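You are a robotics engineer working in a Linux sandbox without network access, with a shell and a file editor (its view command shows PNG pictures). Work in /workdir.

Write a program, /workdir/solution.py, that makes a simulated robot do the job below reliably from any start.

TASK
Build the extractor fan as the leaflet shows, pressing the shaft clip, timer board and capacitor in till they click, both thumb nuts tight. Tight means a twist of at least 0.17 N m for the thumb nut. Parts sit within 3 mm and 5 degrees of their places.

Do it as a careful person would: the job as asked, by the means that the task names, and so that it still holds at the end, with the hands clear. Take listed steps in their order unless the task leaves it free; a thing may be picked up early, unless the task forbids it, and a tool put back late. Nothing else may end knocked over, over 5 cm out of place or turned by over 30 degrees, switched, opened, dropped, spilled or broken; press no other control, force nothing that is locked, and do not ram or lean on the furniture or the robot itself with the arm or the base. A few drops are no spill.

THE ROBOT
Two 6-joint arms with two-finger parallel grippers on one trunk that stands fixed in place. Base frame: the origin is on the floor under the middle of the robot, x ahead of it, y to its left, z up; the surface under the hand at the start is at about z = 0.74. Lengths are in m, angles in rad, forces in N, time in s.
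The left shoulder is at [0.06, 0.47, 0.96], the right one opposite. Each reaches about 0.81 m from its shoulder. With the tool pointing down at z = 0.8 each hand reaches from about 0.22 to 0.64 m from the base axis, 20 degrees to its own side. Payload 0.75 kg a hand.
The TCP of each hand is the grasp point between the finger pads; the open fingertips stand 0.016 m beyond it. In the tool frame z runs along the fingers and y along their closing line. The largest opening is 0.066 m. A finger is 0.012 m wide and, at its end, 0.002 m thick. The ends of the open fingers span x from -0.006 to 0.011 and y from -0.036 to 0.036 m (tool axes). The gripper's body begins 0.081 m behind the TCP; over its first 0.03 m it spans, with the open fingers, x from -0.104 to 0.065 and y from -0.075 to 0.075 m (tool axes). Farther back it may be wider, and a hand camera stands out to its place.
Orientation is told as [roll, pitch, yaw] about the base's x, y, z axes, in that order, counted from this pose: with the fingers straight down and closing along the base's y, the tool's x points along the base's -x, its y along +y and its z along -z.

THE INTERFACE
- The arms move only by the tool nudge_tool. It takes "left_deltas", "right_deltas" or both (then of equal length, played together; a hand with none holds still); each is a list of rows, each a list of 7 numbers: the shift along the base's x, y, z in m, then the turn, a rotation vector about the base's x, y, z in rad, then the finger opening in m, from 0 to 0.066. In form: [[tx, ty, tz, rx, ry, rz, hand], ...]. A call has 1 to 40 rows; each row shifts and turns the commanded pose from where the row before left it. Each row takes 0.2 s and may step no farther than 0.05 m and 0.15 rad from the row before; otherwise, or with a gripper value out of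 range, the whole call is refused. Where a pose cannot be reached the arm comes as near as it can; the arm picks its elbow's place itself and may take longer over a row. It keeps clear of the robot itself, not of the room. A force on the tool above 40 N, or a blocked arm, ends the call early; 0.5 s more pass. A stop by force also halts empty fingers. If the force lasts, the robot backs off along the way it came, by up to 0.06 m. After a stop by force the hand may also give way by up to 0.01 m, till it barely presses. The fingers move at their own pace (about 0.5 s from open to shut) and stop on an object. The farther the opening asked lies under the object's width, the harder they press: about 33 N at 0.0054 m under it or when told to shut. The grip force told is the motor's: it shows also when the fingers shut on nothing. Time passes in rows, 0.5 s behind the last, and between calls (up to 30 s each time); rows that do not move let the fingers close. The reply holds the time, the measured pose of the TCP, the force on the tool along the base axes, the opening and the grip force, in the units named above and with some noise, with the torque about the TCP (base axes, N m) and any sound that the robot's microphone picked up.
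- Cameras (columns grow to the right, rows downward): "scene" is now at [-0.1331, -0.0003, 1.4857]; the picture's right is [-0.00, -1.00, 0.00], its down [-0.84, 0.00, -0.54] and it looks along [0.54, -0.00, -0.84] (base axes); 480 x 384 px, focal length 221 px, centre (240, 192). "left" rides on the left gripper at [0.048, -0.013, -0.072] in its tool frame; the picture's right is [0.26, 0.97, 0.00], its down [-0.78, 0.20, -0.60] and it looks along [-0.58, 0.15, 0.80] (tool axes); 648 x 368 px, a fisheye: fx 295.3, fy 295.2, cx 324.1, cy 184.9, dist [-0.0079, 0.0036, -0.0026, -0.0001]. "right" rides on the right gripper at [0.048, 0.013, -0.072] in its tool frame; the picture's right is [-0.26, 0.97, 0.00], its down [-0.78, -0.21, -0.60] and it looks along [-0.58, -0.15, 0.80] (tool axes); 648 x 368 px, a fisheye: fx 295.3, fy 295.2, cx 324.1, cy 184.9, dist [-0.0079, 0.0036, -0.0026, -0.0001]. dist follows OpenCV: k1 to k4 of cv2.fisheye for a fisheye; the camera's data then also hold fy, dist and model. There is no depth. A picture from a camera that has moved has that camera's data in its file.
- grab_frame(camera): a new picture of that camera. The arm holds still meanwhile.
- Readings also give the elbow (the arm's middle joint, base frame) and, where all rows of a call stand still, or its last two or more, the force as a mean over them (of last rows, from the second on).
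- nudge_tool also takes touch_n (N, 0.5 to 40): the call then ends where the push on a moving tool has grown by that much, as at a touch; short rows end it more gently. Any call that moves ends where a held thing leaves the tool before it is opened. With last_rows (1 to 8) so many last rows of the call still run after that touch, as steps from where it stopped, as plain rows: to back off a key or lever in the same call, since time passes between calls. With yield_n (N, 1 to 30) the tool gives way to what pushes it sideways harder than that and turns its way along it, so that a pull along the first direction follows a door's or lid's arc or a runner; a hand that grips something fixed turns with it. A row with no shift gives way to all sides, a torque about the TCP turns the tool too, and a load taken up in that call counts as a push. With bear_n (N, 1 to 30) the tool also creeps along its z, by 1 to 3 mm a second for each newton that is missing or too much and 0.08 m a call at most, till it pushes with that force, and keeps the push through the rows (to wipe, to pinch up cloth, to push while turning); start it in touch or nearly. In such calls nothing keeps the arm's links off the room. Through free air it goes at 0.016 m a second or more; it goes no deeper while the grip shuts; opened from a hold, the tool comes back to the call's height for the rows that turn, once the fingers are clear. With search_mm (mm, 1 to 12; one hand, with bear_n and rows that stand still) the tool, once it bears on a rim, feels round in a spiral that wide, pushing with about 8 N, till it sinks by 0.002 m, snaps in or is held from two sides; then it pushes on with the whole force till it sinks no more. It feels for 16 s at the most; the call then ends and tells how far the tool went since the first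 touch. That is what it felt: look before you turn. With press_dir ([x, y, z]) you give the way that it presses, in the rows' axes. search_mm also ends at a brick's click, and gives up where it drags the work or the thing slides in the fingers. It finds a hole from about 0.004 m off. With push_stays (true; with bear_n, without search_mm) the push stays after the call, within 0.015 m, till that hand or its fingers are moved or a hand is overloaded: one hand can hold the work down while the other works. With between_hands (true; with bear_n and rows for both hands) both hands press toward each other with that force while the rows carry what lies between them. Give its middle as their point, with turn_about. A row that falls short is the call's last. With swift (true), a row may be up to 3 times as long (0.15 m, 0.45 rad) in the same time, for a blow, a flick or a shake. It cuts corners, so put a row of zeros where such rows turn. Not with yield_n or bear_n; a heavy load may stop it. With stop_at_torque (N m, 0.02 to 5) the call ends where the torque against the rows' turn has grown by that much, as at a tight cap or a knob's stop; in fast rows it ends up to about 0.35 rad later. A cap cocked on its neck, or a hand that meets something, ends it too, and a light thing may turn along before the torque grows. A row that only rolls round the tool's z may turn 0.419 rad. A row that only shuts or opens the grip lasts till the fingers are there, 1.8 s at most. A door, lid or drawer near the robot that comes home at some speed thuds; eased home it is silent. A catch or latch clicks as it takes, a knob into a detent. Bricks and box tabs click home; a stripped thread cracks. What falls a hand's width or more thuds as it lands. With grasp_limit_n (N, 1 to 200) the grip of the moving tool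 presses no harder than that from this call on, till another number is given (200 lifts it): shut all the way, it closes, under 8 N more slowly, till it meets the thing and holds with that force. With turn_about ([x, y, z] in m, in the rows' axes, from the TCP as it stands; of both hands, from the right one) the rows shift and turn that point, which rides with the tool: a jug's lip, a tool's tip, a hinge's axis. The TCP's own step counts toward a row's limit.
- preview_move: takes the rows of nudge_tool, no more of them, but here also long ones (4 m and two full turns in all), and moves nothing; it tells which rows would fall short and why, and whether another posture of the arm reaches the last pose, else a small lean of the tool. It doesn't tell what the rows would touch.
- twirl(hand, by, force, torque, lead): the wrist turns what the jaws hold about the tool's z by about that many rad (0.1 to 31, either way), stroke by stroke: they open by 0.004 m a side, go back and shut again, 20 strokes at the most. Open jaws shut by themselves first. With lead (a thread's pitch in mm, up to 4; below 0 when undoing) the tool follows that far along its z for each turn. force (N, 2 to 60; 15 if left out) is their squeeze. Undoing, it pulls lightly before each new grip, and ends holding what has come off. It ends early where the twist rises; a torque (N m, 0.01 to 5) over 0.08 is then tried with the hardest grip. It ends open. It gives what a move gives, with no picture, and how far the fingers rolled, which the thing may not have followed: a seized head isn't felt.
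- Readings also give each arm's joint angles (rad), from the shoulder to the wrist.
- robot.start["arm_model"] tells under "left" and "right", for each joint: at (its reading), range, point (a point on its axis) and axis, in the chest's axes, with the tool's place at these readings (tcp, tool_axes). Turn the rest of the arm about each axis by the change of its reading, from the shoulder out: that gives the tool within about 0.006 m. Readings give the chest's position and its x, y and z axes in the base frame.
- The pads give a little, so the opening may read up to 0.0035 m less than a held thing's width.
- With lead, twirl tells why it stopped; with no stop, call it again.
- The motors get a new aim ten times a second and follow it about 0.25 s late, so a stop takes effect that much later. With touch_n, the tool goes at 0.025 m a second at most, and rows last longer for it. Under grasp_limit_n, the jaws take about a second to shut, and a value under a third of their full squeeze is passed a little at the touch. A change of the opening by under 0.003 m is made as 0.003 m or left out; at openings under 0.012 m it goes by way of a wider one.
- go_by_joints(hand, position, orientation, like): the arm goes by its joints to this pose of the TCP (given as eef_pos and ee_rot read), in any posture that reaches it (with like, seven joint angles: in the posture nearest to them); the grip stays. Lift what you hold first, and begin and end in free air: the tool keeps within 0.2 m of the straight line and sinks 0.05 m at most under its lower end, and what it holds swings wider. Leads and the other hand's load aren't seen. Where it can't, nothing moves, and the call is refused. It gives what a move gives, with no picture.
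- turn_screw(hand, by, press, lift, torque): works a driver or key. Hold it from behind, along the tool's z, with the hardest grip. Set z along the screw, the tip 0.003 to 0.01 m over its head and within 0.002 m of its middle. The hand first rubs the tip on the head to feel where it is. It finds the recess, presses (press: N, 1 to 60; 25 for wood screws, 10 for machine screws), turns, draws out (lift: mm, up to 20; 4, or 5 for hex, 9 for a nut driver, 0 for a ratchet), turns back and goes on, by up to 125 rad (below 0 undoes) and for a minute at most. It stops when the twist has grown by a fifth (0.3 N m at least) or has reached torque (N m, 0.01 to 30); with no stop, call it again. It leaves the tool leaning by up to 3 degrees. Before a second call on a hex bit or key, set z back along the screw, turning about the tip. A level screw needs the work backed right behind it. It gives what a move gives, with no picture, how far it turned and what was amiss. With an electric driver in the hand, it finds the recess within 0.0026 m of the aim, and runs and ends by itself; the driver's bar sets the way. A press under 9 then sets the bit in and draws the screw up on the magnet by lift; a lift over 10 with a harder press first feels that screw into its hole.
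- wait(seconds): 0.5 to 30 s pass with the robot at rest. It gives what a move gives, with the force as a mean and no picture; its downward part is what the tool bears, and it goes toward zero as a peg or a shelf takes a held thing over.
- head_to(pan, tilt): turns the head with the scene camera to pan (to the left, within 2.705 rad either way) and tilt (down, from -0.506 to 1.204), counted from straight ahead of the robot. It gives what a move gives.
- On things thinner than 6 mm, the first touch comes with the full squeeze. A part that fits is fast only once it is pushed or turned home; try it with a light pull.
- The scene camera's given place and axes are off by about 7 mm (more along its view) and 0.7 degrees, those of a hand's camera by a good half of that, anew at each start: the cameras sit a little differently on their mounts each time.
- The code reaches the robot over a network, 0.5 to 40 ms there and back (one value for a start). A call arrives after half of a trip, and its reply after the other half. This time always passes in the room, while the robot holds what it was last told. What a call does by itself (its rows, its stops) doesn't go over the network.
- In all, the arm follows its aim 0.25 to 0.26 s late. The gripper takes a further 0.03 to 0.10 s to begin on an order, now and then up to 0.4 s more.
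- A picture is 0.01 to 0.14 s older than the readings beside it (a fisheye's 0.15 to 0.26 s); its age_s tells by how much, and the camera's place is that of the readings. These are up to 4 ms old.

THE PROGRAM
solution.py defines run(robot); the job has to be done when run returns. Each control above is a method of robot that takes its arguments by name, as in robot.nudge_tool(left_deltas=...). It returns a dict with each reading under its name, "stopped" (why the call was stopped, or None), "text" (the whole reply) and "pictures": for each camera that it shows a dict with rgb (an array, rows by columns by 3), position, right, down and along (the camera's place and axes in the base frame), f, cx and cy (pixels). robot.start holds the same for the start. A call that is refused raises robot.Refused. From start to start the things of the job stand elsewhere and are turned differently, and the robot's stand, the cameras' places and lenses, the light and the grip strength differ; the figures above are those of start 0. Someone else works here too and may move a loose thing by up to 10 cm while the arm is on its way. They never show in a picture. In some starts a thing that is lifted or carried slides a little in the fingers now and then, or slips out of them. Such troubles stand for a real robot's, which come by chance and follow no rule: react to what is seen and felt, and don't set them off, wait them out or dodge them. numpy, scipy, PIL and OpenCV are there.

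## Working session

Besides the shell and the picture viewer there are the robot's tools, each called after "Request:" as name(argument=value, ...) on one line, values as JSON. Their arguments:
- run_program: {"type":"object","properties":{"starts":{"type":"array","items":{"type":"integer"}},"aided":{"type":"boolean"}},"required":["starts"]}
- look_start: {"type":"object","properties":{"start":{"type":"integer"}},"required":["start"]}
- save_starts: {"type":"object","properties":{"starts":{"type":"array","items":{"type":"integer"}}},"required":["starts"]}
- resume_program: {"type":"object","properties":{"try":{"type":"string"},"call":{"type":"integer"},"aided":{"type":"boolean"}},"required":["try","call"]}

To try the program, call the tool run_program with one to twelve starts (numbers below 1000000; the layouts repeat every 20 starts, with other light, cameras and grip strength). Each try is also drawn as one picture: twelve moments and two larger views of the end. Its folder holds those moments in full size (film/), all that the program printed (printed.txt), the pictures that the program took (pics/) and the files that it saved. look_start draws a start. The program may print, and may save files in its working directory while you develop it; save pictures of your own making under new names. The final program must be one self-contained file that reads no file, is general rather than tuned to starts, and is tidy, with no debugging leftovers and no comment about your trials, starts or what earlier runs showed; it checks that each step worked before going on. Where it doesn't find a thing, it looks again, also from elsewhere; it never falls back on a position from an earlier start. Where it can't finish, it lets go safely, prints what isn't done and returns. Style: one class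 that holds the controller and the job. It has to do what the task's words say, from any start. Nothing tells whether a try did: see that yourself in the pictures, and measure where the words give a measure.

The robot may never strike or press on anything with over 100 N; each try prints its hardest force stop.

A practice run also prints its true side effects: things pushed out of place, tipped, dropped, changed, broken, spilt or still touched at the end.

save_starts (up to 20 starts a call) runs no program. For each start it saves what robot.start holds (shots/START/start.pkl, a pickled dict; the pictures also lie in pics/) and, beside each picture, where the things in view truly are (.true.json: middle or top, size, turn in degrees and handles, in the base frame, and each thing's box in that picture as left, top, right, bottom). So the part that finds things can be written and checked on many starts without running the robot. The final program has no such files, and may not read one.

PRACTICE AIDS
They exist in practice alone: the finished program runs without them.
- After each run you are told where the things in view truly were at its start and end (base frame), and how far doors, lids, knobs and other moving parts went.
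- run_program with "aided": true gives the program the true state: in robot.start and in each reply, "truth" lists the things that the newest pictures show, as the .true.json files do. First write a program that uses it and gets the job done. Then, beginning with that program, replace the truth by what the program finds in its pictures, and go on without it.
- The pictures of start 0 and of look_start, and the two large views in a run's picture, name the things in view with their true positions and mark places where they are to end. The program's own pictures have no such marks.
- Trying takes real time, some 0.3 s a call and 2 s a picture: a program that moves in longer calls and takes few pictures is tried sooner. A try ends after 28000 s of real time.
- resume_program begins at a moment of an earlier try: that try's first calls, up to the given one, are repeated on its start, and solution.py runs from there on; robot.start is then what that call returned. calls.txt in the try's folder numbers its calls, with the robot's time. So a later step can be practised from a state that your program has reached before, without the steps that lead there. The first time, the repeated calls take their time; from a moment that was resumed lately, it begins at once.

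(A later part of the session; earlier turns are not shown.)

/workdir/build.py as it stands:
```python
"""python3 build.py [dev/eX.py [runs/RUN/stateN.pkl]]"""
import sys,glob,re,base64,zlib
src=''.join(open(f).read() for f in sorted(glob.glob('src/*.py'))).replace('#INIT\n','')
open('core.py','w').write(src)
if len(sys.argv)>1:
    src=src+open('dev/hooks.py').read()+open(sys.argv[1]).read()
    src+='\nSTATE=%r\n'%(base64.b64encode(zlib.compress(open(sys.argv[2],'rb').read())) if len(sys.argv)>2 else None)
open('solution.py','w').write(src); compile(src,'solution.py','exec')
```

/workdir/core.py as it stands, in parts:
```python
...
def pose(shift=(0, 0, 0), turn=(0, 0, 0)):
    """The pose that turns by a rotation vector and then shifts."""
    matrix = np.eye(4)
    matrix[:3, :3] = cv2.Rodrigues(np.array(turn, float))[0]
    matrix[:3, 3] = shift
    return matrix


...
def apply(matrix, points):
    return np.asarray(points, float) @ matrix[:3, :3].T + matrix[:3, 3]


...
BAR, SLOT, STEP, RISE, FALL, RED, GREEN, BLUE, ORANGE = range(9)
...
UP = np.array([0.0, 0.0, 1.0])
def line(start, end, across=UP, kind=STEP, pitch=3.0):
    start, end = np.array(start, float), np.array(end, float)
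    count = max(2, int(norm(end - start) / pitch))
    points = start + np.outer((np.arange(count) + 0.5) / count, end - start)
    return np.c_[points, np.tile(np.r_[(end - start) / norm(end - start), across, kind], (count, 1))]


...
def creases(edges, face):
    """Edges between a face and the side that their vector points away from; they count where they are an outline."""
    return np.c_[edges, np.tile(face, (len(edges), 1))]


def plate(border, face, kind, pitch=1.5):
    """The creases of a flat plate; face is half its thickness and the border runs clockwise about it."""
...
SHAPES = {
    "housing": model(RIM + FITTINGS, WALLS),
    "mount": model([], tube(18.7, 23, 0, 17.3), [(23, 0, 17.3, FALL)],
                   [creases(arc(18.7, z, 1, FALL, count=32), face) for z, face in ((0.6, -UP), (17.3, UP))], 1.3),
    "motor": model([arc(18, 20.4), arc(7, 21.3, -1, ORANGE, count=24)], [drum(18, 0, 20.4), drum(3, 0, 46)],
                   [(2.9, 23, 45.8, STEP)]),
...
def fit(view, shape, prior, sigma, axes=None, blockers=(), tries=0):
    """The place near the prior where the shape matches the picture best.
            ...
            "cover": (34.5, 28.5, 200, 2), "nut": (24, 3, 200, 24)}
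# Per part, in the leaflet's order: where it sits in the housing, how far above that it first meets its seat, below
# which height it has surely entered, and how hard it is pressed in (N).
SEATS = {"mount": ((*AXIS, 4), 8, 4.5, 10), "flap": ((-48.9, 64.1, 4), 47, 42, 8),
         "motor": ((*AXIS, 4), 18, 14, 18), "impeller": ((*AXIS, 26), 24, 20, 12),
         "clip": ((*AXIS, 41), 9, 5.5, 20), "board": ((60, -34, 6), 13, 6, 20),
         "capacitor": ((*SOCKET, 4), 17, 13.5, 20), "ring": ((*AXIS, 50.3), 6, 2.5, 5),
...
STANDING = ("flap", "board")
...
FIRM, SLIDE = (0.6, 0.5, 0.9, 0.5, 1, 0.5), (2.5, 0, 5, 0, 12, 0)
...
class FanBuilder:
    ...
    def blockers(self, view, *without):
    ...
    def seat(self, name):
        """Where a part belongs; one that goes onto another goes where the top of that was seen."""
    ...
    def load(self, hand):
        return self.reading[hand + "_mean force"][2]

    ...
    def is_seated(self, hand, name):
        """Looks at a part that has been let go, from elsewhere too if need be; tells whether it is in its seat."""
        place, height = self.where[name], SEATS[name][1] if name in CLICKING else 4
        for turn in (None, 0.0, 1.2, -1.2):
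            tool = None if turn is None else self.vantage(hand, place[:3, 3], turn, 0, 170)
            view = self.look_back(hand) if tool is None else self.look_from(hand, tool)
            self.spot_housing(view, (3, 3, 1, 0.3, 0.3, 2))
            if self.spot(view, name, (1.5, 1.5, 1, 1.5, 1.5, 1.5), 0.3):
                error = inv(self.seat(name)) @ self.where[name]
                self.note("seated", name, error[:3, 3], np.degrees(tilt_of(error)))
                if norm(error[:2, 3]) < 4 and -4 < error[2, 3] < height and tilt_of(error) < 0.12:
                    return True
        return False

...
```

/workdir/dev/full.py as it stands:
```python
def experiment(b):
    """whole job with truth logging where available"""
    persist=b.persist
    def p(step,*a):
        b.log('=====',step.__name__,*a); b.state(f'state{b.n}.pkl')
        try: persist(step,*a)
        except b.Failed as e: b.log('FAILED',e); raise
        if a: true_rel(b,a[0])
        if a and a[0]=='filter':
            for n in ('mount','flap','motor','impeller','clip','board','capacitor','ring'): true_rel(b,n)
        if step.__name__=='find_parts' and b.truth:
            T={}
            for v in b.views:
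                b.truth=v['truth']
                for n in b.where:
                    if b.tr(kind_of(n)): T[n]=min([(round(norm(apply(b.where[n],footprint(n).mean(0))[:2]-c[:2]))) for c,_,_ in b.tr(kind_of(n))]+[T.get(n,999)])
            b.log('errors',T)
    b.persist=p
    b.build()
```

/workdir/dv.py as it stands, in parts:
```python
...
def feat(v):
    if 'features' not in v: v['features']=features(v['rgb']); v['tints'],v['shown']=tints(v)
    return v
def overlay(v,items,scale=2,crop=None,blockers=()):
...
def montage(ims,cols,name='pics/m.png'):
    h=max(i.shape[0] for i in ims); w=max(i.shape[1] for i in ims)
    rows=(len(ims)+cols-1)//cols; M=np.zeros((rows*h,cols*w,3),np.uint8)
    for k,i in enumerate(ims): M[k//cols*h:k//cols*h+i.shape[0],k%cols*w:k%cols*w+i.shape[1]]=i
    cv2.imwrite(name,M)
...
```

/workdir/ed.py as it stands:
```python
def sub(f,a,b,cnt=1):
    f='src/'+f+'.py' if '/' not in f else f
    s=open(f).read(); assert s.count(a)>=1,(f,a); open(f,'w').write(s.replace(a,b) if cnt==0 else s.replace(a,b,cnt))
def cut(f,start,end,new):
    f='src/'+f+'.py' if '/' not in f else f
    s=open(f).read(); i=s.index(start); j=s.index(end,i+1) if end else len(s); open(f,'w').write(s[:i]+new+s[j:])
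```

```bash
cd /workdir && cat > t72.py <<'EOF'
from ds import *
import os
MID={'flap':(0,0,31),'board':(5.6,0,29)}
if not os.path.exists('/tmp/plates.pkl'):
    L=[]
    for run in [r[5:] for r in sorted(glob.glob('runs/039*'))]+['031_start12','031_start14']:
        b,V=load(run); first={}
        for v in V:
            h=v['held'][v['hand']]
            if h and h[0] in STANDING:
                n=h[0]; b.where=v['where']; b.held=v['held']; b.fitted=v['fitted']; first.setdefault(n,h[1])
                t=[t['centre'][2]*1000 for t in v['truth'] if n in t['name']]
                if t: L.append((run[9:],n,feat(v),first[n],b.blockers(v,n),t[0]))
    pickle.dump(L,open('/tmp/plates.pkl','wb'))
L=pickle.load(open('/tmp/plates.pkl','rb'))
def caps(n,k):
    if n=='flap': return [creases(line((s*22.7,-1,0),(s*22.7,1,0),(-s,0,0),ORANGE,2/k),-UP) for s in(-1,1)]
    return [creases(line((-.4,s*25,0),(.4,s*25,0),(0,-s,0),GREEN,.8/k),-UP) for s in(-1,1)]
def bottom(n): return [plate([((-22.7,0,0),(22.7,0,0))],(0,1.5,0),ORANGE,3)] if n=='flap' else [plate([((0,25,0),(0,-25,0))],(0.8,0,0),GREEN,3)]
ims=[]
for run,n,v,hold,B,z in L:
    o=[]
    for extra in ([],caps(n,8),caps(n,8)+bottom(n)):
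        S={**SHAPES[n],'creases':np.vstack([SHAPES[n]['creases'],*extra])}
        f,g=[fit(v,S,v['tool']@hold,np.array(FIRM)+s,v['tool']@pose((2,0,9)),B,t) for s,t in((0,600),(np.array(SLIDE),3000))]
        o.append('%5.1f %.2f %5.1f %.2f |'%(apply(f['place'],MID[n])[2]-z,f['match'],apply(g['place'],MID[n])[2]-z,g['match']))
    print(run,v['n'],n,*o)
    if run in('107','118'): ims.append(overlay(v,[(S,g['place'])],3,(260,300)))
montage(ims[:15],5)
EOF
python3 t72.py
```

```text
107 185 flap   0.4 0.91   0.5 0.90 |   0.4 0.90   0.1 0.91 |   0.4 0.76   0.3 0.77 |
107 187 flap  -0.5 0.76  -1.2 0.80 |  -0.5 0.78  -1.3 0.79 |  -0.5 0.77  -1.0 0.77 |
107 202 flap   0.4 0.96  -0.1 0.92 |   0.4 0.93  -0.6 0.94 |   0.4 0.86  -0.2 0.85 |
107 421 board   0.8 0.64   2.0 0.64 |   0.8 0.58   2.0 0.57 |   0.8 0.57   1.9 0.57 |
107 423 board  -0.4 0.57   0.7 0.58 |  -0.4 0.51   0.7 0.51 |  -0.4 0.44   0.7 0.44 |
107 431 board  -0.5 0.53   0.5 0.53 |  -0.5 0.46   0.5 0.46 |  -0.5 0.39   0.5 0.39 |
107 456 board   6.7 0.49   3.2 0.53 |   6.7 0.43   3.2 0.46 |   6.7 0.36   3.1 0.39 |
107 476 board   7.1 0.27   2.7 0.52 |   7.1 0.24   2.7 0.46 |   7.1 0.20   2.7 0.39 |
107 478 board   6.8 0.39   2.5 0.64 |   6.8 0.38   2.5 0.57 |   6.8 0.33   2.5 0.48 |
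114 181 flap   0.4 0.93   0.3 0.93 |   0.4 0.93   0.4 0.93 |   0.4 0.86  -0.1 0.86 |
114 183 flap  -2.4 0.89  -2.2 0.90 |  -2.4 0.84  -1.9 0.88 |  -2.4 0.81  -2.3 0.82 |
114 189 flap  -2.4 0.88  -2.2 0.90 |  -2.4 0.87  -2.2 0.90 |  -2.4 0.75  -2.2 0.76 |
114 381 board   0.4 0.59   2.1 0.61 |   0.4 0.59   2.1 0.61 |   0.4 0.60   2.0 0.61 |
114 383 board  -1.2 0.51   2.0 0.66 |  -1.2 0.51   2.0 0.66 |  -1.2 0.46   2.0 0.61 |
114 388 board  -1.1 0.41   1.8 0.57 |  -1.1 0.41   1.8 0.57 |  -1.1 0.37   1.8 0.51 |
114 390 board  -1.6 0.50   1.6 0.63 |  -1.6 0.50   1.6 0.63 |  -1.6 0.44   1.5 0.58 |
116 208 flap   0.3 0.84  -0.5 0.85 |   0.3 0.74  -0.4 0.84 |   0.3 0.70  -0.6 0.80 |
116 210 flap   0.4 0.81  -0.3 0.81 |   0.4 0.71  -0.3 0.71 |   0.4 0.68  -0.3 0.69 |
116 225 flap   0.5 0.69   0.1 0.73 |   0.5 0.61   0.0 0.76 |   0.5 0.60   0.3 0.64 |
116 421 board  -0.6 0.62  -2.0 0.78 |  -0.6 0.53  -2.0 0.67 |  -0.6 0.50  -2.0 0.63 |
116 423 board   0.5 0.61  -1.1 0.70 |   0.5 0.52  -1.1 0.65 |   0.5 0.49  -1.0 0.61 |
116 433 board   0.0 0.26  -0.5 0.67 |   0.0 0.22  -0.5 0.61 |   0.0 0.21  -0.5 0.58 |
116 435 board   0.6 0.65  -0.7 0.77 |   0.6 0.56  -0.7 0.68 |   0.6 0.53  -0.6 0.63 |
117 159 flap  -0.4 0.79   0.6 0.78 |  -0.4 0.77   0.6 0.77 |  -0.4 0.75  -0.0 0.74 |
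117 161 flap  -0.5 0.81  -0.3 0.80 |  -0.4 0.82  -0.2 0.82 |  -0.4 0.77  -0.2 0.76 |
117 168 flap  -0.3 0.77  -0.5 0.77 |  -0.3 0.76  -0.9 0.77 |  -0.3 0.68   0.6 0.66 |
117 377 board  -0.1 0.63   1.2 0.85 |  -0.1 0.54   1.1 0.83 |  -0.1 0.51   1.1 0.78 |
117 379 board  -1.9 0.50  -0.8 0.71 |  -1.9 0.43  -0.8 0.61 |  -1.9 0.41  -0.8 0.58 |
117 392 board  -1.1 0.51   0.1 0.74 |  -1.1 0.44   0.1 0.78 |  -1.1 0.42   0.1 0.73 |
118 232 flap  -0.6 0.86   0.8 0.87 |  -0.6 0.86   0.8 0.87 |  -0.5 0.79   0.9 0.80 |
118 234 flap   6.3 0.85   5.2 0.87 |   6.3 0.85   5.2 0.87 |   6.3 0.76   2.2 0.90 |
118 247 flap   6.3 0.79   2.3 0.93 |   6.3 0.79   2.3 0.93 |   6.3 0.68   2.1 0.86 |
118 454 board   0.2 0.77   0.2 0.79 |   0.2 0.67  -0.0 0.74 |   0.2 0.64   0.1 0.70 |
118 456 board   1.9 0.48   1.7 0.48 |   1.9 0.41   1.7 0.46 |   1.9 0.40   1.7 0.44 |
118 464 board   0.8 0.52   0.7 0.52 |   0.8 0.45   0.7 0.45 |   0.8 0.43   0.7 0.43 |
119 202 flap   0.1 0.88  -0.8 0.93 |   0.1 0.78  -0.8 0.92 |   0.2 0.74  -1.1 0.88 |
119 204 flap   0.2 0.81  -0.2 0.90 |   0.2 0.72   0.1 0.87 |   0.3 0.72  -0.1 0.80 |
119 216 flap   0.1 0.81  -0.2 0.87 |   0.1 0.71   0.5 0.85 |   0.2 0.70  -0.1 0.78 |
119 418 board   0.6 0.86  -0.3 0.89 |   0.6 0.73  -0.4 0.86 |   0.6 0.69  -0.4 0.83 |
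119 420 board   2.2 0.69   1.5 0.72 |   2.2 0.59   1.5 0.67 |   2.2 0.57   1.5 0.64 |
119 424 board   2.1 0.65   1.3 0.68 |   2.1 0.56   1.3 0.61 |   2.1 0.53   1.3 0.57 |
12 188 flap  -0.1 0.90  -0.1 0.89 |  -0.1 0.90  -0.4 0.90 |  -0.1 0.84  -0.5 0.82 |
12 190 flap   0.3 0.88  -0.8 0.89 |   0.3 0.88   0.1 0.88 |   0.3 0.79  -0.8 0.82 |
12 198 flap  -0.3 0.93  -0.8 0.92 |  -0.3 0.88  -1.2 0.90 |  -0.3 0.80  -0.8 0.80 |
12 370 board  -0.5 0.81  -0.3 0.83 |  -0.6 0.72  -0.4 0.81 |  -0.7 0.75  -0.4 0.77 |
12 372 board  -1.3 0.64  -1.4 0.66 |  -1.3 0.55  -1.4 0.58 |  -1.3 0.52  -1.4 0.55 |
12 380 board  -1.1 0.41  -2.0 0.53 |  -1.1 0.35  -2.0 0.45 |  -1.1 0.34  -2.0 0.43 |
14 187 flap   0.3 0.96   0.7 0.96 |   0.3 0.95   0.8 0.95 |   0.3 0.87   0.7 0.87 |
14 189 flap  -1.9 0.94  -1.4 0.94 |  -2.0 0.91  -1.7 0.90 |  -2.0 0.78  -2.1 0.78 |
14 197 flap  -2.6 0.96  -2.6 0.97 |  -2.6 0.96  -2.6 0.97 |  -2.7 0.82  -2.6 0.83 |
14 405 board  -0.4 0.53   1.5 0.56 |  -0.4 0.53   1.5 0.56 |  -0.4 0.52   1.4 0.55 |
14 407 board  -1.9 0.28   1.5 0.38 |  -1.9 0.28   1.5 0.38 |  -1.9 0.26   1.4 0.36 |
14 415 board  -2.0 0.21   1.0 0.32 |  -2.0 0.21   1.0 0.32 |  -2.0 0.19   1.0 0.29 |
```

View /workdir/pics/m.png

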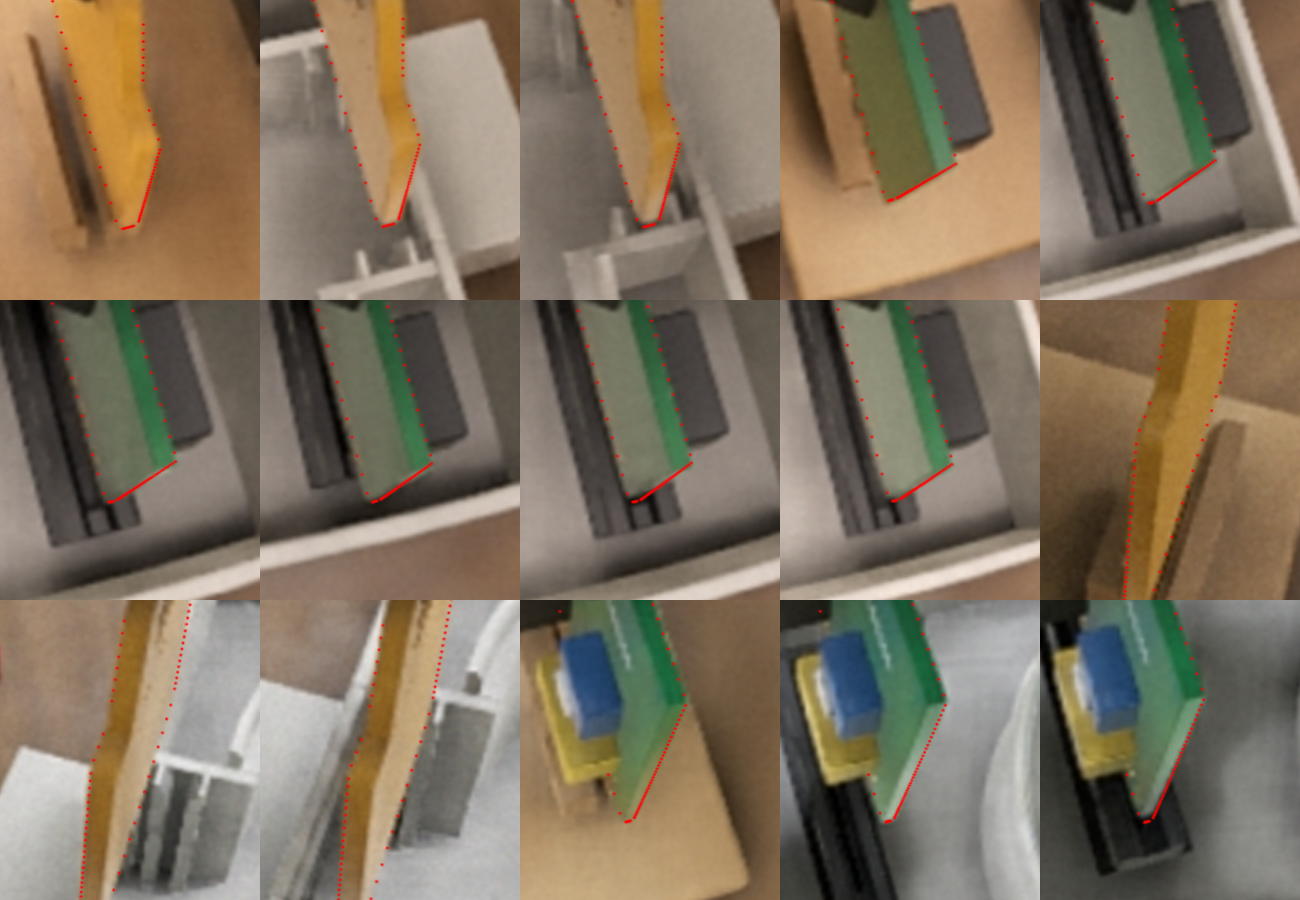

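```bash
cd /workdir && cat > /tmp/e.py <<'EOF'
from ed import *
sub('cc_parts','((-48.9, 64.1, 4), 47, 42, 8)','((-48.9, 64.1, 4), 51, 42, 8)')
sub('cc_parts','((60, -34, 6), 13, 6, 20)','((60, -34, 6), 17, 10.5, 20)')
sub('cc_parts','how far above that it first meets its seat','how far above that it may first meet its seat')
sub('f_job','''        for turn in (None, 0.0, 1.2, -1.2):''','''        doubt = 1 + abs(place[2, 3] - self.seat(name)[2, 3]) / 2
        for turn in (None, 0.0, 1.2, -1.2):''')
sub('f_job','(1.5, 1.5, 1, 1.5, 1.5, 1.5), 0.3)','(1.5, 1.5, doubt, 1.5, 1.5, 1.5), 0.3)')
EOF
PYTHONPATH=. python3 /tmp/e.py && python3 build.py dev/full.py && rm -f runs/039*/views2.pkl.bak
```

```text
(no output)
```

Request:
run_program(starts=[120,121,122,123,124,125,126,128,129,130,131,135], aided=true)

```text
start 120: the program ran to its end; ended at 299 s after 111 calls; force stops 0; side effects: none; picture: runs/040_start120/film.png
truly, at the start (base frame, m): fan housing middle [0.628, 0.126, 0.782], turned 81.0 degrees; draught flap middle [0.514, -0.051, 0.781], turned -96.0 degrees; rubber motor mount middle [0.423, 0.221, 0.748], turned -94.0 degrees; fan motor middle [0.38, 0.08, 0.763], turned 76.0 degrees; blue impeller middle [0.449, 0.456, 0.75], turned -55.0 degrees; grey inlet ring middle [0.617, 0.58, 0.747], turned -163.0 degrees; round lint filter middle [0.344, -0.171, 0.747], turned 98.0 degrees; grille cover middle [0.612, -0.231, 0.76], turned -12.0 degrees; red shaft clip middle [0.434, 0.374, 0.746], turned -164.0 degrees; timer board middle [0.555, -0.055, 0.779], turned 174.0 degrees; capacitor middle [0.43, -0.06, 0.752], turned 105.0 degrees; thumb nut middle [0.507, 0.338, 0.747], turned -108.0 degrees; thumb nut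 middle [0.453, 0.126, 0.747], turned 91.0 degrees; small slotted holder middle [0.536, -0.053, 0.756], turned -96.0 degrees
truly, at the end (base frame, m): fan housing middle [0.628, 0.126, 0.782], turned 81.0 degrees; draught flap middle [0.514, -0.051, 0.781], turned -96.0 degrees; rubber motor mount middle [0.423, 0.221, 0.748], turned -94.0 degrees; fan motor middle [0.38, 0.08, 0.763], turned 76.0 degrees; blue impeller middle [0.449, 0.456, 0.75], turned -55.0 degrees; grey inlet ring middle [0.617, 0.58, 0.747], turned -163.0 degrees; round lint filter middle [0.344, -0.171, 0.747], turned 98.0 degrees; grille cover middle [0.612, -0.231, 0.76], turned -12.0 degrees; red shaft clip middle [0.434, 0.374, 0.746], turned -164.0 degrees; timer board middle [0.555, -0.055, 0.779], turned 174.0 degrees; capacitor middle [0.43, -0.06, 0.752], turned 105.0 degrees; thumb nut middle [0.507, 0.338, 0.747], turned -108.0 degrees; thumb nut middle [0.453, 0.126, 0.747], turned 91.0 degrees
Stopped, as not found: cover. Not done: finding the parts, placing the housing, fitting the mount, fitting the flap, fitting the motor, fitting the impeller, fitting the clip, fitting the board, fitting the capacitor, fitting the ring, fitting the filter, fitting the cover, fitting the nut 1, fitting the nut 2, getting both nuts tight.

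start 121: the program ran to its end; ended at 1823 s after 1078 calls; force stops 0; side effects: none; picture: runs/040_start121/film.png
truly, at the start (base frame, m): fan housing middle [0.401, 0.12, 0.782], turned -175.0 degrees; draught flap middle [0.393, -0.191, 0.781], turned -95.0 degrees; rubber motor mount middle [0.499, 0.345, 0.748], turned -124.0 degrees; fan motor middle [0.4, 0.259, 0.763], turned -134.0 degrees; blue impeller middle [0.552, 0.454, 0.75], turned 95.0 degrees; grey inlet ring middle [0.642, 0.314, 0.747], turned -145.0 degrees; round lint filter middle [0.374, -0.336, 0.747], turned 148.0 degrees; grille cover middle [0.719, -0.295, 0.76], turned 7.0 degrees; red shaft clip middle [0.588, 0.073, 0.746], turned -47.0 degrees; timer board middle [0.435, -0.194, 0.779], turned 175.0 degrees; capacitor middle [0.443, -0.021, 0.752], turned 121.0 degrees; thumb nut middle [0.58, -0.006, 0.747], turned 18.0 degrees; thumb nut middle [0.618, -0.062, 0.747], turned -153.0 degrees; small slotted holder middle [0.416, -0.193, 0.756], turned -95.0 degrees
truly, at the end (base frame, m): fan housing middle [0.319, 0.06, 0.782], turned -119.0 degrees; grey inlet ring middle [0.321, 0.084, 0.797], turned 174.0 degrees; round lint filter middle [0.322, 0.084, 0.8], turned -92.0 degrees; grille cover middle [0.309, 0.065, 0.806], turned 61.0 degrees; timer board middle [0.248, 0.025, 0.775], turned -119.0 degrees; capacitor middle [0.303, 0.0, 0.771], turned 16.0 degrees; thumb nut middle [0.325, -0.03, 0.819], turned 97.0 degrees; thumb nut middle [0.293, 0.16, 0.819], turned -105.0 degrees; small slotted holder middle [0.416, -0.193, 0.756], turned -96.0 degrees
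The fan is built.

start 122: the program ran to its end; ended at 1747 s after 1021 calls; force stops 0; side effects: none; picture: runs/040_start122/film.png
truly, at the start (base frame, m): fan housing middle [0.569, 0.069, 0.782], turned 173.0 degrees; draught flap middle [0.328, -0.082, 0.781], turned -80.0 degrees; rubber motor mount middle [0.421, 0.556, 0.748], turned -167.0 degrees; fan motor middle [0.346, 0.06, 0.763], turned -61.0 degrees; blue impeller middle [0.474, 0.275, 0.75], turned -14.0 degrees; grey inlet ring middle [0.623, 0.284, 0.747], turned -105.0 degrees; round lint filter middle [0.467, -0.237, 0.747], turned 7.0 degrees; grille cover middle [0.608, -0.149, 0.76], turned 92.0 degrees; red shaft clip middle [0.341, 0.226, 0.746], turned 76.0 degrees; timer board middle [0.369, -0.075, 0.779], turned -170.0 degrees; capacitor middle [0.469, -0.134, 0.752], turned 127.0 degrees; thumb nut middle [0.361, 0.391, 0.747], turned 2.0 degrees; small slotted holder middle [0.351, -0.078, 0.756], turned -80.0 degrees
truly, at the end (base frame, m): fan housing middle [0.327, 0.108, 0.782], turned -14.0 degrees; grey inlet ring middle [0.304, 0.102, 0.797], turned -150.0 degrees; round lint filter middle [0.304, 0.102, 0.8], turned 23.0 degrees; grille cover middle [0.324, 0.097, 0.806], turned 166.0 degrees; thumb nut middle [0.412, 0.136, 0.819], turned -88.0 degrees; thumb nut middle [0.237, 0.057, 0.819], turned -52.0 degrees
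The fan is built.

start 123: the program ran to its end; ended at 1535 s after 936 calls; force stops 0; side effects: none; picture: runs/040_start123/film.png
truly, at the start (base frame, m): fan housing middle [0.544, 0.019, 0.782], turned 1.0 degrees; draught flap middle [0.443, -0.133, 0.781], turned -110.0 degrees; rubber motor mount middle [0.649, 0.166, 0.748], turned 73.0 degrees; fan motor middle [0.428, 0.225, 0.763], turned -176.0 degrees; blue impeller middle [0.475, 0.511, 0.75], turned 50.0 degrees; grey inlet ring middle [0.708, 0.339, 0.747], turned -125.0 degrees; round lint filter middle [0.271, -0.177, 0.747], turned -128.0 degrees; grille cover middle [0.558, -0.356, 0.76], turned -76.0 degrees; red shaft clip middle [0.312, 0.255, 0.746], turned -174.0 degrees; timer board middle [0.483, -0.147, 0.779], turned 160.0 degrees; capacitor middle [0.312, -0.318, 0.752], turned -105.0 degrees; thumb nut middle [0.49, 0.174, 0.747], turned 31.0 degrees; thumb nut middle [0.546, 0.326, 0.747], turned -94.0 degrees; small slotted holder middle [0.465, -0.14, 0.756], turned -110.0 degrees
truly, at the end (base frame, m): fan housing middle [0.325, 0.024, 0.782], turned -116.0 degrees; grey inlet ring middle [0.325, 0.049, 0.797], turned -136.0 degrees; round lint filter middle [0.325, 0.049, 0.8], turned -156.0 degrees; grille cover middle [0.315, 0.028, 0.806], turned -116.0 degrees; timer board middle [0.256, -0.015, 0.775], turned -116.0 degrees; thumb nut middle [0.294, 0.122, 0.824], turned -105.0 degrees; thumb nut middle [0.336, -0.065, 0.819], turned -149.0 degrees
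Stopped, as no hand gets at the nut 2 or at its place. Not done: fitting the nut 2, getting both nuts tight.

start 124: the program ran to its end; ended at 1668 s after 974 calls; force stops 0; side effects: none; picture: runs/040_start124/film.png
truly, at the start (base frame, m): fan housing middle [0.468, 0.135, 0.782], turned -99.0 degrees; draught flap middle [0.444, -0.092, 0.781], turned -80.0 degrees; rubber motor mount middle [0.561, 0.4, 0.748], turned -88.0 degrees; fan motor middle [0.444, 0.346, 0.763], turned -174.0 degrees; blue impeller middle [0.36, 0.479, 0.75], turned -27.0 degrees; grey inlet ring middle [0.67, 0.18, 0.747], turned -167.0 degrees; round lint filter middle [0.367, -0.24, 0.747], turned -122.0 degrees; grille cover middle [0.636, -0.203, 0.76], turned 81.0 degrees; timer board middle [0.485, -0.085, 0.779], turned -170.0 degrees; capacitor middle [0.621, -0.04, 0.752], turned 25.0 degrees; thumb nut middle [0.484, 0.0, 0.747], turned -145.0 degrees; thumb nut middle [0.47, 0.433, 0.747], turned 31.0 degrees; yellow brush barrel middle [0.378, -1.042, 0.769], turned -90.0 degrees
truly, at the end (base frame, m): fan housing middle [0.332, 0.045, 0.782], turned -164.0 degrees; grey inlet ring middle [0.35, 0.062, 0.797], turned 135.0 degrees; round lint filter middle [0.35, 0.062, 0.8], turned -166.0 degrees; grille cover middle [0.329, 0.055, 0.806], turned -164.0 degrees; timer board middle [0.256, 0.07, 0.775], turned -164.0 degrees; capacitor middle [0.278, 0.014, 0.771], turned 2.0 degrees; thumb nut middle [0.384, 0.134, 0.819], turned 115.0 degrees; thumb nut middle [0.273, -0.023, 0.819], turned -60.0 degrees
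The fan is built.

start 125: the program ran to its end; ended at 1764 s after 1031 calls; force stops 0; side effects: none; picture: runs/040_start125/film.png
truly, at the start (base frame, m): fan housing middle [0.514, 0.131, 0.782], turned -83.0 degrees; draught flap middle [0.402, -0.097, 0.781], turned -110.0 degrees; rubber motor mount middle [0.67, 0.155, 0.748], turned 138.0 degrees; fan motor middle [0.421, 0.298, 0.763], turned -83.0 degrees; blue impeller middle [0.362, 0.473, 0.75], turned -32.0 degrees; grey inlet ring middle [0.691, 0.419, 0.747], turned 93.0 degrees; round lint filter middle [0.304, -0.238, 0.747], turned -105.0 degrees; grille cover middle [0.621, -0.087, 0.76], turned 95.0 degrees; red shaft clip middle [0.385, 0.099, 0.746], turned -160.0 degrees; timer board middle [0.441, -0.111, 0.779], turned 160.0 degrees; capacitor middle [0.44, -0.306, 0.752], turned 49.0 degrees; thumb nut middle [0.453, -0.011, 0.747], turned -68.0 degrees; thumb nut middle [0.672, 0.222, 0.747], turned -43.0 degrees; small slotted holder middle [0.424, -0.105, 0.756], turned -110.0 degrees
truly, at the end (base frame, m): fan housing middle [0.323, 0.06, 0.782], turned -118.0 degrees; grey inlet ring middle [0.325, 0.085, 0.797], turned 86.0 degrees; round lint filter middle [0.324, 0.085, 0.8], turned 2.0 degrees; grille cover middle [0.313, 0.065, 0.806], turned 62.0 degrees; timer board middle [0.252, 0.023, 0.775], turned -118.0 degrees; capacitor middle [0.308, 0.0, 0.771], turned -118.0 degrees; thumb nut middle [0.294, 0.159, 0.819], turned -66.0 degrees; thumb nut middle [0.331, -0.029, 0.819], turned -98.0 degrees
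The fan is built.

start 126: the program ran to its end; ended at 1153 s after 764 calls; force stops 0; side effects: none; picture: runs/040_start126/film.png
truly, at the start (base frame, m): fan housing middle [0.567, 0.04, 0.782], turned 171.0 degrees; draught flap middle [0.361, -0.107, 0.781], turned -80.0 degrees; rubber motor mount middle [0.411, 0.17, 0.748], turned -71.0 degrees; fan motor middle [0.412, -0.002, 0.763], turned -32.0 degrees; blue impeller middle [0.582, 0.3, 0.75], turned 109.0 degrees; grey inlet ring middle [0.404, 0.286, 0.747], turned -178.0 degrees; round lint filter middle [0.365, -0.203, 0.747], turned 11.0 degrees; grille cover middle [0.678, -0.242, 0.76], turned -91.0 degrees; red shaft clip middle [0.708, 0.18, 0.746], turned -160.0 degrees; timer board middle [0.402, -0.099, 0.779], turned -170.0 degrees; capacitor middle [0.413, -0.285, 0.752], turned -10.0 degrees; thumb nut middle [0.456, 0.426, 0.747], turned -128.0 degrees; thumb nut middle [0.507, -0.131, 0.747], turned 73.0 degrees; small slotted holder middle [0.384, -0.103, 0.756], turned -80.0 degrees
truly, at the end (base frame, m): 
Stopped, as the clip does not go into its seat. Not done: fitting the clip, fitting the board, fitting the capacitor, fitting the ring, fitting the filter, fitting the cover, fitting the nut 1, fitting the nut 2, getting both nuts tight.

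start 128: the program ran to its end; ended at 1710 s after 998 calls; force stops 0; side effects: none; picture: runs/040_start128/film.png
truly, at the start (base frame, m): fan housing middle [0.401, 0.252, 0.782], turned -180.0 degrees; draught flap middle [0.321, 0.003, 0.781], turned -76.0 degrees; rubber motor mount middle [0.56, -0.009, 0.748], turned -149.0 degrees; fan motor middle [0.593, 0.333, 0.763], turned -105.0 degrees; blue impeller middle [0.342, 0.457, 0.75], turned 92.0 degrees; grey inlet ring middle [0.67, 0.49, 0.747], turned -176.0 degrees; round lint filter middle [0.361, -0.195, 0.747], turned -109.0 degrees; grille cover middle [0.608, -0.191, 0.76], turned -80.0 degrees; timer board middle [0.361, 0.013, 0.779], turned -166.0 degrees; capacitor middle [0.46, -0.103, 0.752], turned -54.0 degrees; thumb nut middle [0.443, 0.121, 0.747], turned 45.0 degrees; small slotted holder middle [0.343, 0.008, 0.756], turned -76.0 degrees
truly, at the end (base frame, m): fan housing middle [0.299, 0.148, 0.782], turned 16.0 degrees; grey inlet ring middle [0.28, 0.131, 0.797], turned 107.0 degrees; round lint filter middle [0.28, 0.132, 0.8], turned -169.0 degrees; grille cover middle [0.302, 0.136, 0.806], turned 16.0 degrees; thumb nut middle [0.246, 0.059, 0.819], turned -29.0 degrees; thumb nut middle [0.358, 0.215, 0.819], turned 156.0 degrees
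The fan is built.

start 129: the program ran to its end; ended at 1716 s after 1006 calls; force stops 0; side effects: none; picture: runs/040_start129/film.png
truly, at the start (base frame, m): fan housing middle [0.549, 0.06, 0.782], turned -93.0 degrees; draught flap middle [0.492, -0.111, 0.781], turned -97.0 degrees; rubber motor mount middle [0.377, 0.158, 0.748], turned -21.0 degrees; fan motor middle [0.346, 0.273, 0.763], turned 63.0 degrees; blue impeller middle [0.332, 0.399, 0.75], turned -13.0 degrees; grey inlet ring middle [0.6, 0.423, 0.747], turned 115.0 degrees; round lint filter middle [0.37, -0.05, 0.747], turned 127.0 degrees; grille cover middle [0.701, -0.212, 0.76], turned 156.0 degrees; red shaft clip middle [0.536, 0.279, 0.746], turned -71.0 degrees; timer board middle [0.533, -0.116, 0.779], turned 173.0 degrees; capacitor middle [0.521, -0.339, 0.752], turned -31.0 degrees; thumb nut middle [0.348, 0.068, 0.747], turned 84.0 degrees; thumb nut middle [0.432, 0.357, 0.747], turned 178.0 degrees; small slotted holder middle [0.514, -0.114, 0.756], turned -97.0 degrees
truly, at the end (base frame, m): fan housing middle [0.321, -0.062, 0.782], turned -86.0 degrees; grey inlet ring middle [0.308, -0.041, 0.797], turned 45.0 degrees; round lint filter middle [0.309, -0.041, 0.8], turned 116.0 degrees; grille cover middle [0.31, -0.062, 0.806], turned 94.0 degrees; timer board middle [0.28, -0.13, 0.775], turned -86.0 degrees; capacitor middle [0.34, -0.121, 0.771], turned 63.0 degrees; thumb nut middle [0.375, -0.133, 0.819], turned 11.0 degrees; thumb nut middle [0.245, 0.008, 0.819], turned 36.0 degrees
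The fan is built.

start 130: the program ran to its end; ended at 1717 s after 1003 calls; force stops 0; side effects: none; picture: runs/040_start130/film.png
truly, at the start (base frame, m): fan housing middle [0.593, 0.178, 0.782], turned 72.0 degrees; draught flap middle [0.379, -0.013, 0.781], turned -92.0 degrees; rubber motor mount middle [0.578, 0.478, 0.748], turned 37.0 degrees; fan motor middle [0.576, 0.379, 0.763], turned -115.0 degrees; blue impeller middle [0.471, 0.63, 0.75], turned 17.0 degrees; grey inlet ring middle [0.627, 0.599, 0.747], turned 113.0 degrees; round lint filter middle [0.353, -0.221, 0.747], turned -95.0 degrees; grille cover middle [0.635, -0.125, 0.76], turned 80.0 degrees; red shaft clip middle [0.695, 0.322, 0.746], turned 151.0 degrees; timer board middle [0.421, -0.014, 0.779], turned 178.0 degrees; capacitor middle [0.515, 0.019, 0.752], turned -168.0 degrees; thumb nut middle [0.217, 0.324, 0.747], turned -79.0 degrees; thumb nut middle [0.447, 0.277, 0.747], turned -147.0 degrees; small slotted holder middle [0.402, -0.013, 0.756], turned -92.0 degrees
truly, at the end (base frame, m): fan housing middle [0.324, 0.132, 0.782], turned 28.0 degrees; grey inlet ring middle [0.31, 0.112, 0.797], turned 37.0 degrees; round lint filter middle [0.31, 0.112, 0.8], turned 172.0 degrees; grille cover middle [0.329, 0.122, 0.806], turned 28.0 degrees; thumb nut middle [0.291, 0.034, 0.819], turned -21.0 degrees; thumb nut middle [0.367, 0.21, 0.819], turned -179.0 degrees
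The fan is built.

start 131: the program ran to its end; ended at 835 s after 505 calls; force stops 0; side effects: none; picture: runs/040_start131/film.png
truly, at the start (base frame, m): fan housing middle [0.517, 0.221, 0.782], turned 15.0 degrees; draught flap middle [0.413, -0.159, 0.781], turned -96.0 degrees; rubber motor mount middle [0.284, -0.043, 0.748], turned -161.0 degrees; fan motor middle [0.335, 0.145, 0.763], turned 83.0 degrees; blue impeller middle [0.32, 0.239, 0.75], turned -100.0 degrees; grey inlet ring middle [0.303, 0.423, 0.747], turned -72.0 degrees; round lint filter middle [0.331, -0.239, 0.747], turned -49.0 degrees; grille cover middle [0.602, -0.212, 0.76], turned -95.0 degrees; red shaft clip middle [0.49, 0.035, 0.746], turned -142.0 degrees; timer board middle [0.454, -0.163, 0.779], turned 174.0 degrees; capacitor middle [0.641, -0.027, 0.752], turned 98.0 degrees; thumb nut middle [0.521, 0.362, 0.747], turned 23.0 degrees; thumb nut middle [0.549, 0.487, 0.747], turned 101.0 degrees; small slotted holder middle [0.436, -0.161, 0.756], turned -96.0 degrees
truly, at the end (base frame, m): fan housing middle [0.342, -0.015, 0.782], turned -166.0 degrees; draught flap middle [0.402, -0.054, 0.775], turned -165.0 degrees; blue impeller middle [0.36, 0.001, 0.776], turned -116.0 degrees; grey inlet ring middle [0.303, 0.423, 0.747], turned -72.0 degrees; round lint filter middle [0.331, -0.239, 0.747], turned -49.0 degrees; grille cover middle [0.544, -0.309, 0.76], turned -120.0 degrees; red shaft clip middle [0.36, 0.001, 0.788], turned -173.0 degrees; capacitor middle [0.657, -0.018, 0.753], turned -34.0 degrees
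Stopped, as no hand gets at the capacitor or at its place. Not done: fitting the capacitor, fitting the ring, fitting the filter, fitting the cover, fitting the nut 1, fitting the nut 2, getting both nuts tight.

start 135: the program ran to its end; ended at 1863 s after 1088 calls; force stops 0; side effects: none; picture: runs/040_start135/film.png
truly, at the start (base frame, m): fan housing middle [0.511, 0.198, 0.782], turned -90.0 degrees; draught flap middle [0.391, -0.031, 0.781], turned -73.0 degrees; rubber motor mount middle [0.698, 0.439, 0.748], turned -79.0 degrees; fan motor middle [0.39, 0.196, 0.763], turned 177.0 degrees; blue impeller middle [0.388, 0.39, 0.75], turned 55.0 degrees; grey inlet ring middle [0.592, 0.374, 0.747], turned -84.0 degrees; round lint filter middle [0.525, -0.29, 0.747], turned -61.0 degrees; grille cover middle [0.599, -0.139, 0.76], turned -3.0 degrees; timer board middle [0.431, -0.02, 0.779], turned -163.0 degrees; capacitor middle [0.587, 0.007, 0.752], turned 180.0 degrees; thumb nut middle [0.353, 0.477, 0.747], turned 136.0 degrees; thumb nut middle [0.658, 0.238, 0.747], turned -111.0 degrees; small slotted holder middle [0.413, -0.025, 0.756], turned -73.0 degrees
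truly, at the end (base frame, m): fan housing middle [0.326, 0.106, 0.782], turned 28.0 degrees; grey inlet ring middle [0.312, 0.085, 0.797], turned -132.0 degrees; round lint filter middle [0.312, 0.085, 0.8], turned -4.0 degrees; grille cover middle [0.332, 0.096, 0.806], turned 28.0 degrees; timer board middle [0.405, 0.096, 0.775], turned 28.0 degrees; thumb nut middle [0.293, 0.008, 0.819], turned 64.0 degrees; thumb nut middle [0.37, 0.184, 0.819], turned -173.0 degrees
The fan is built.
```

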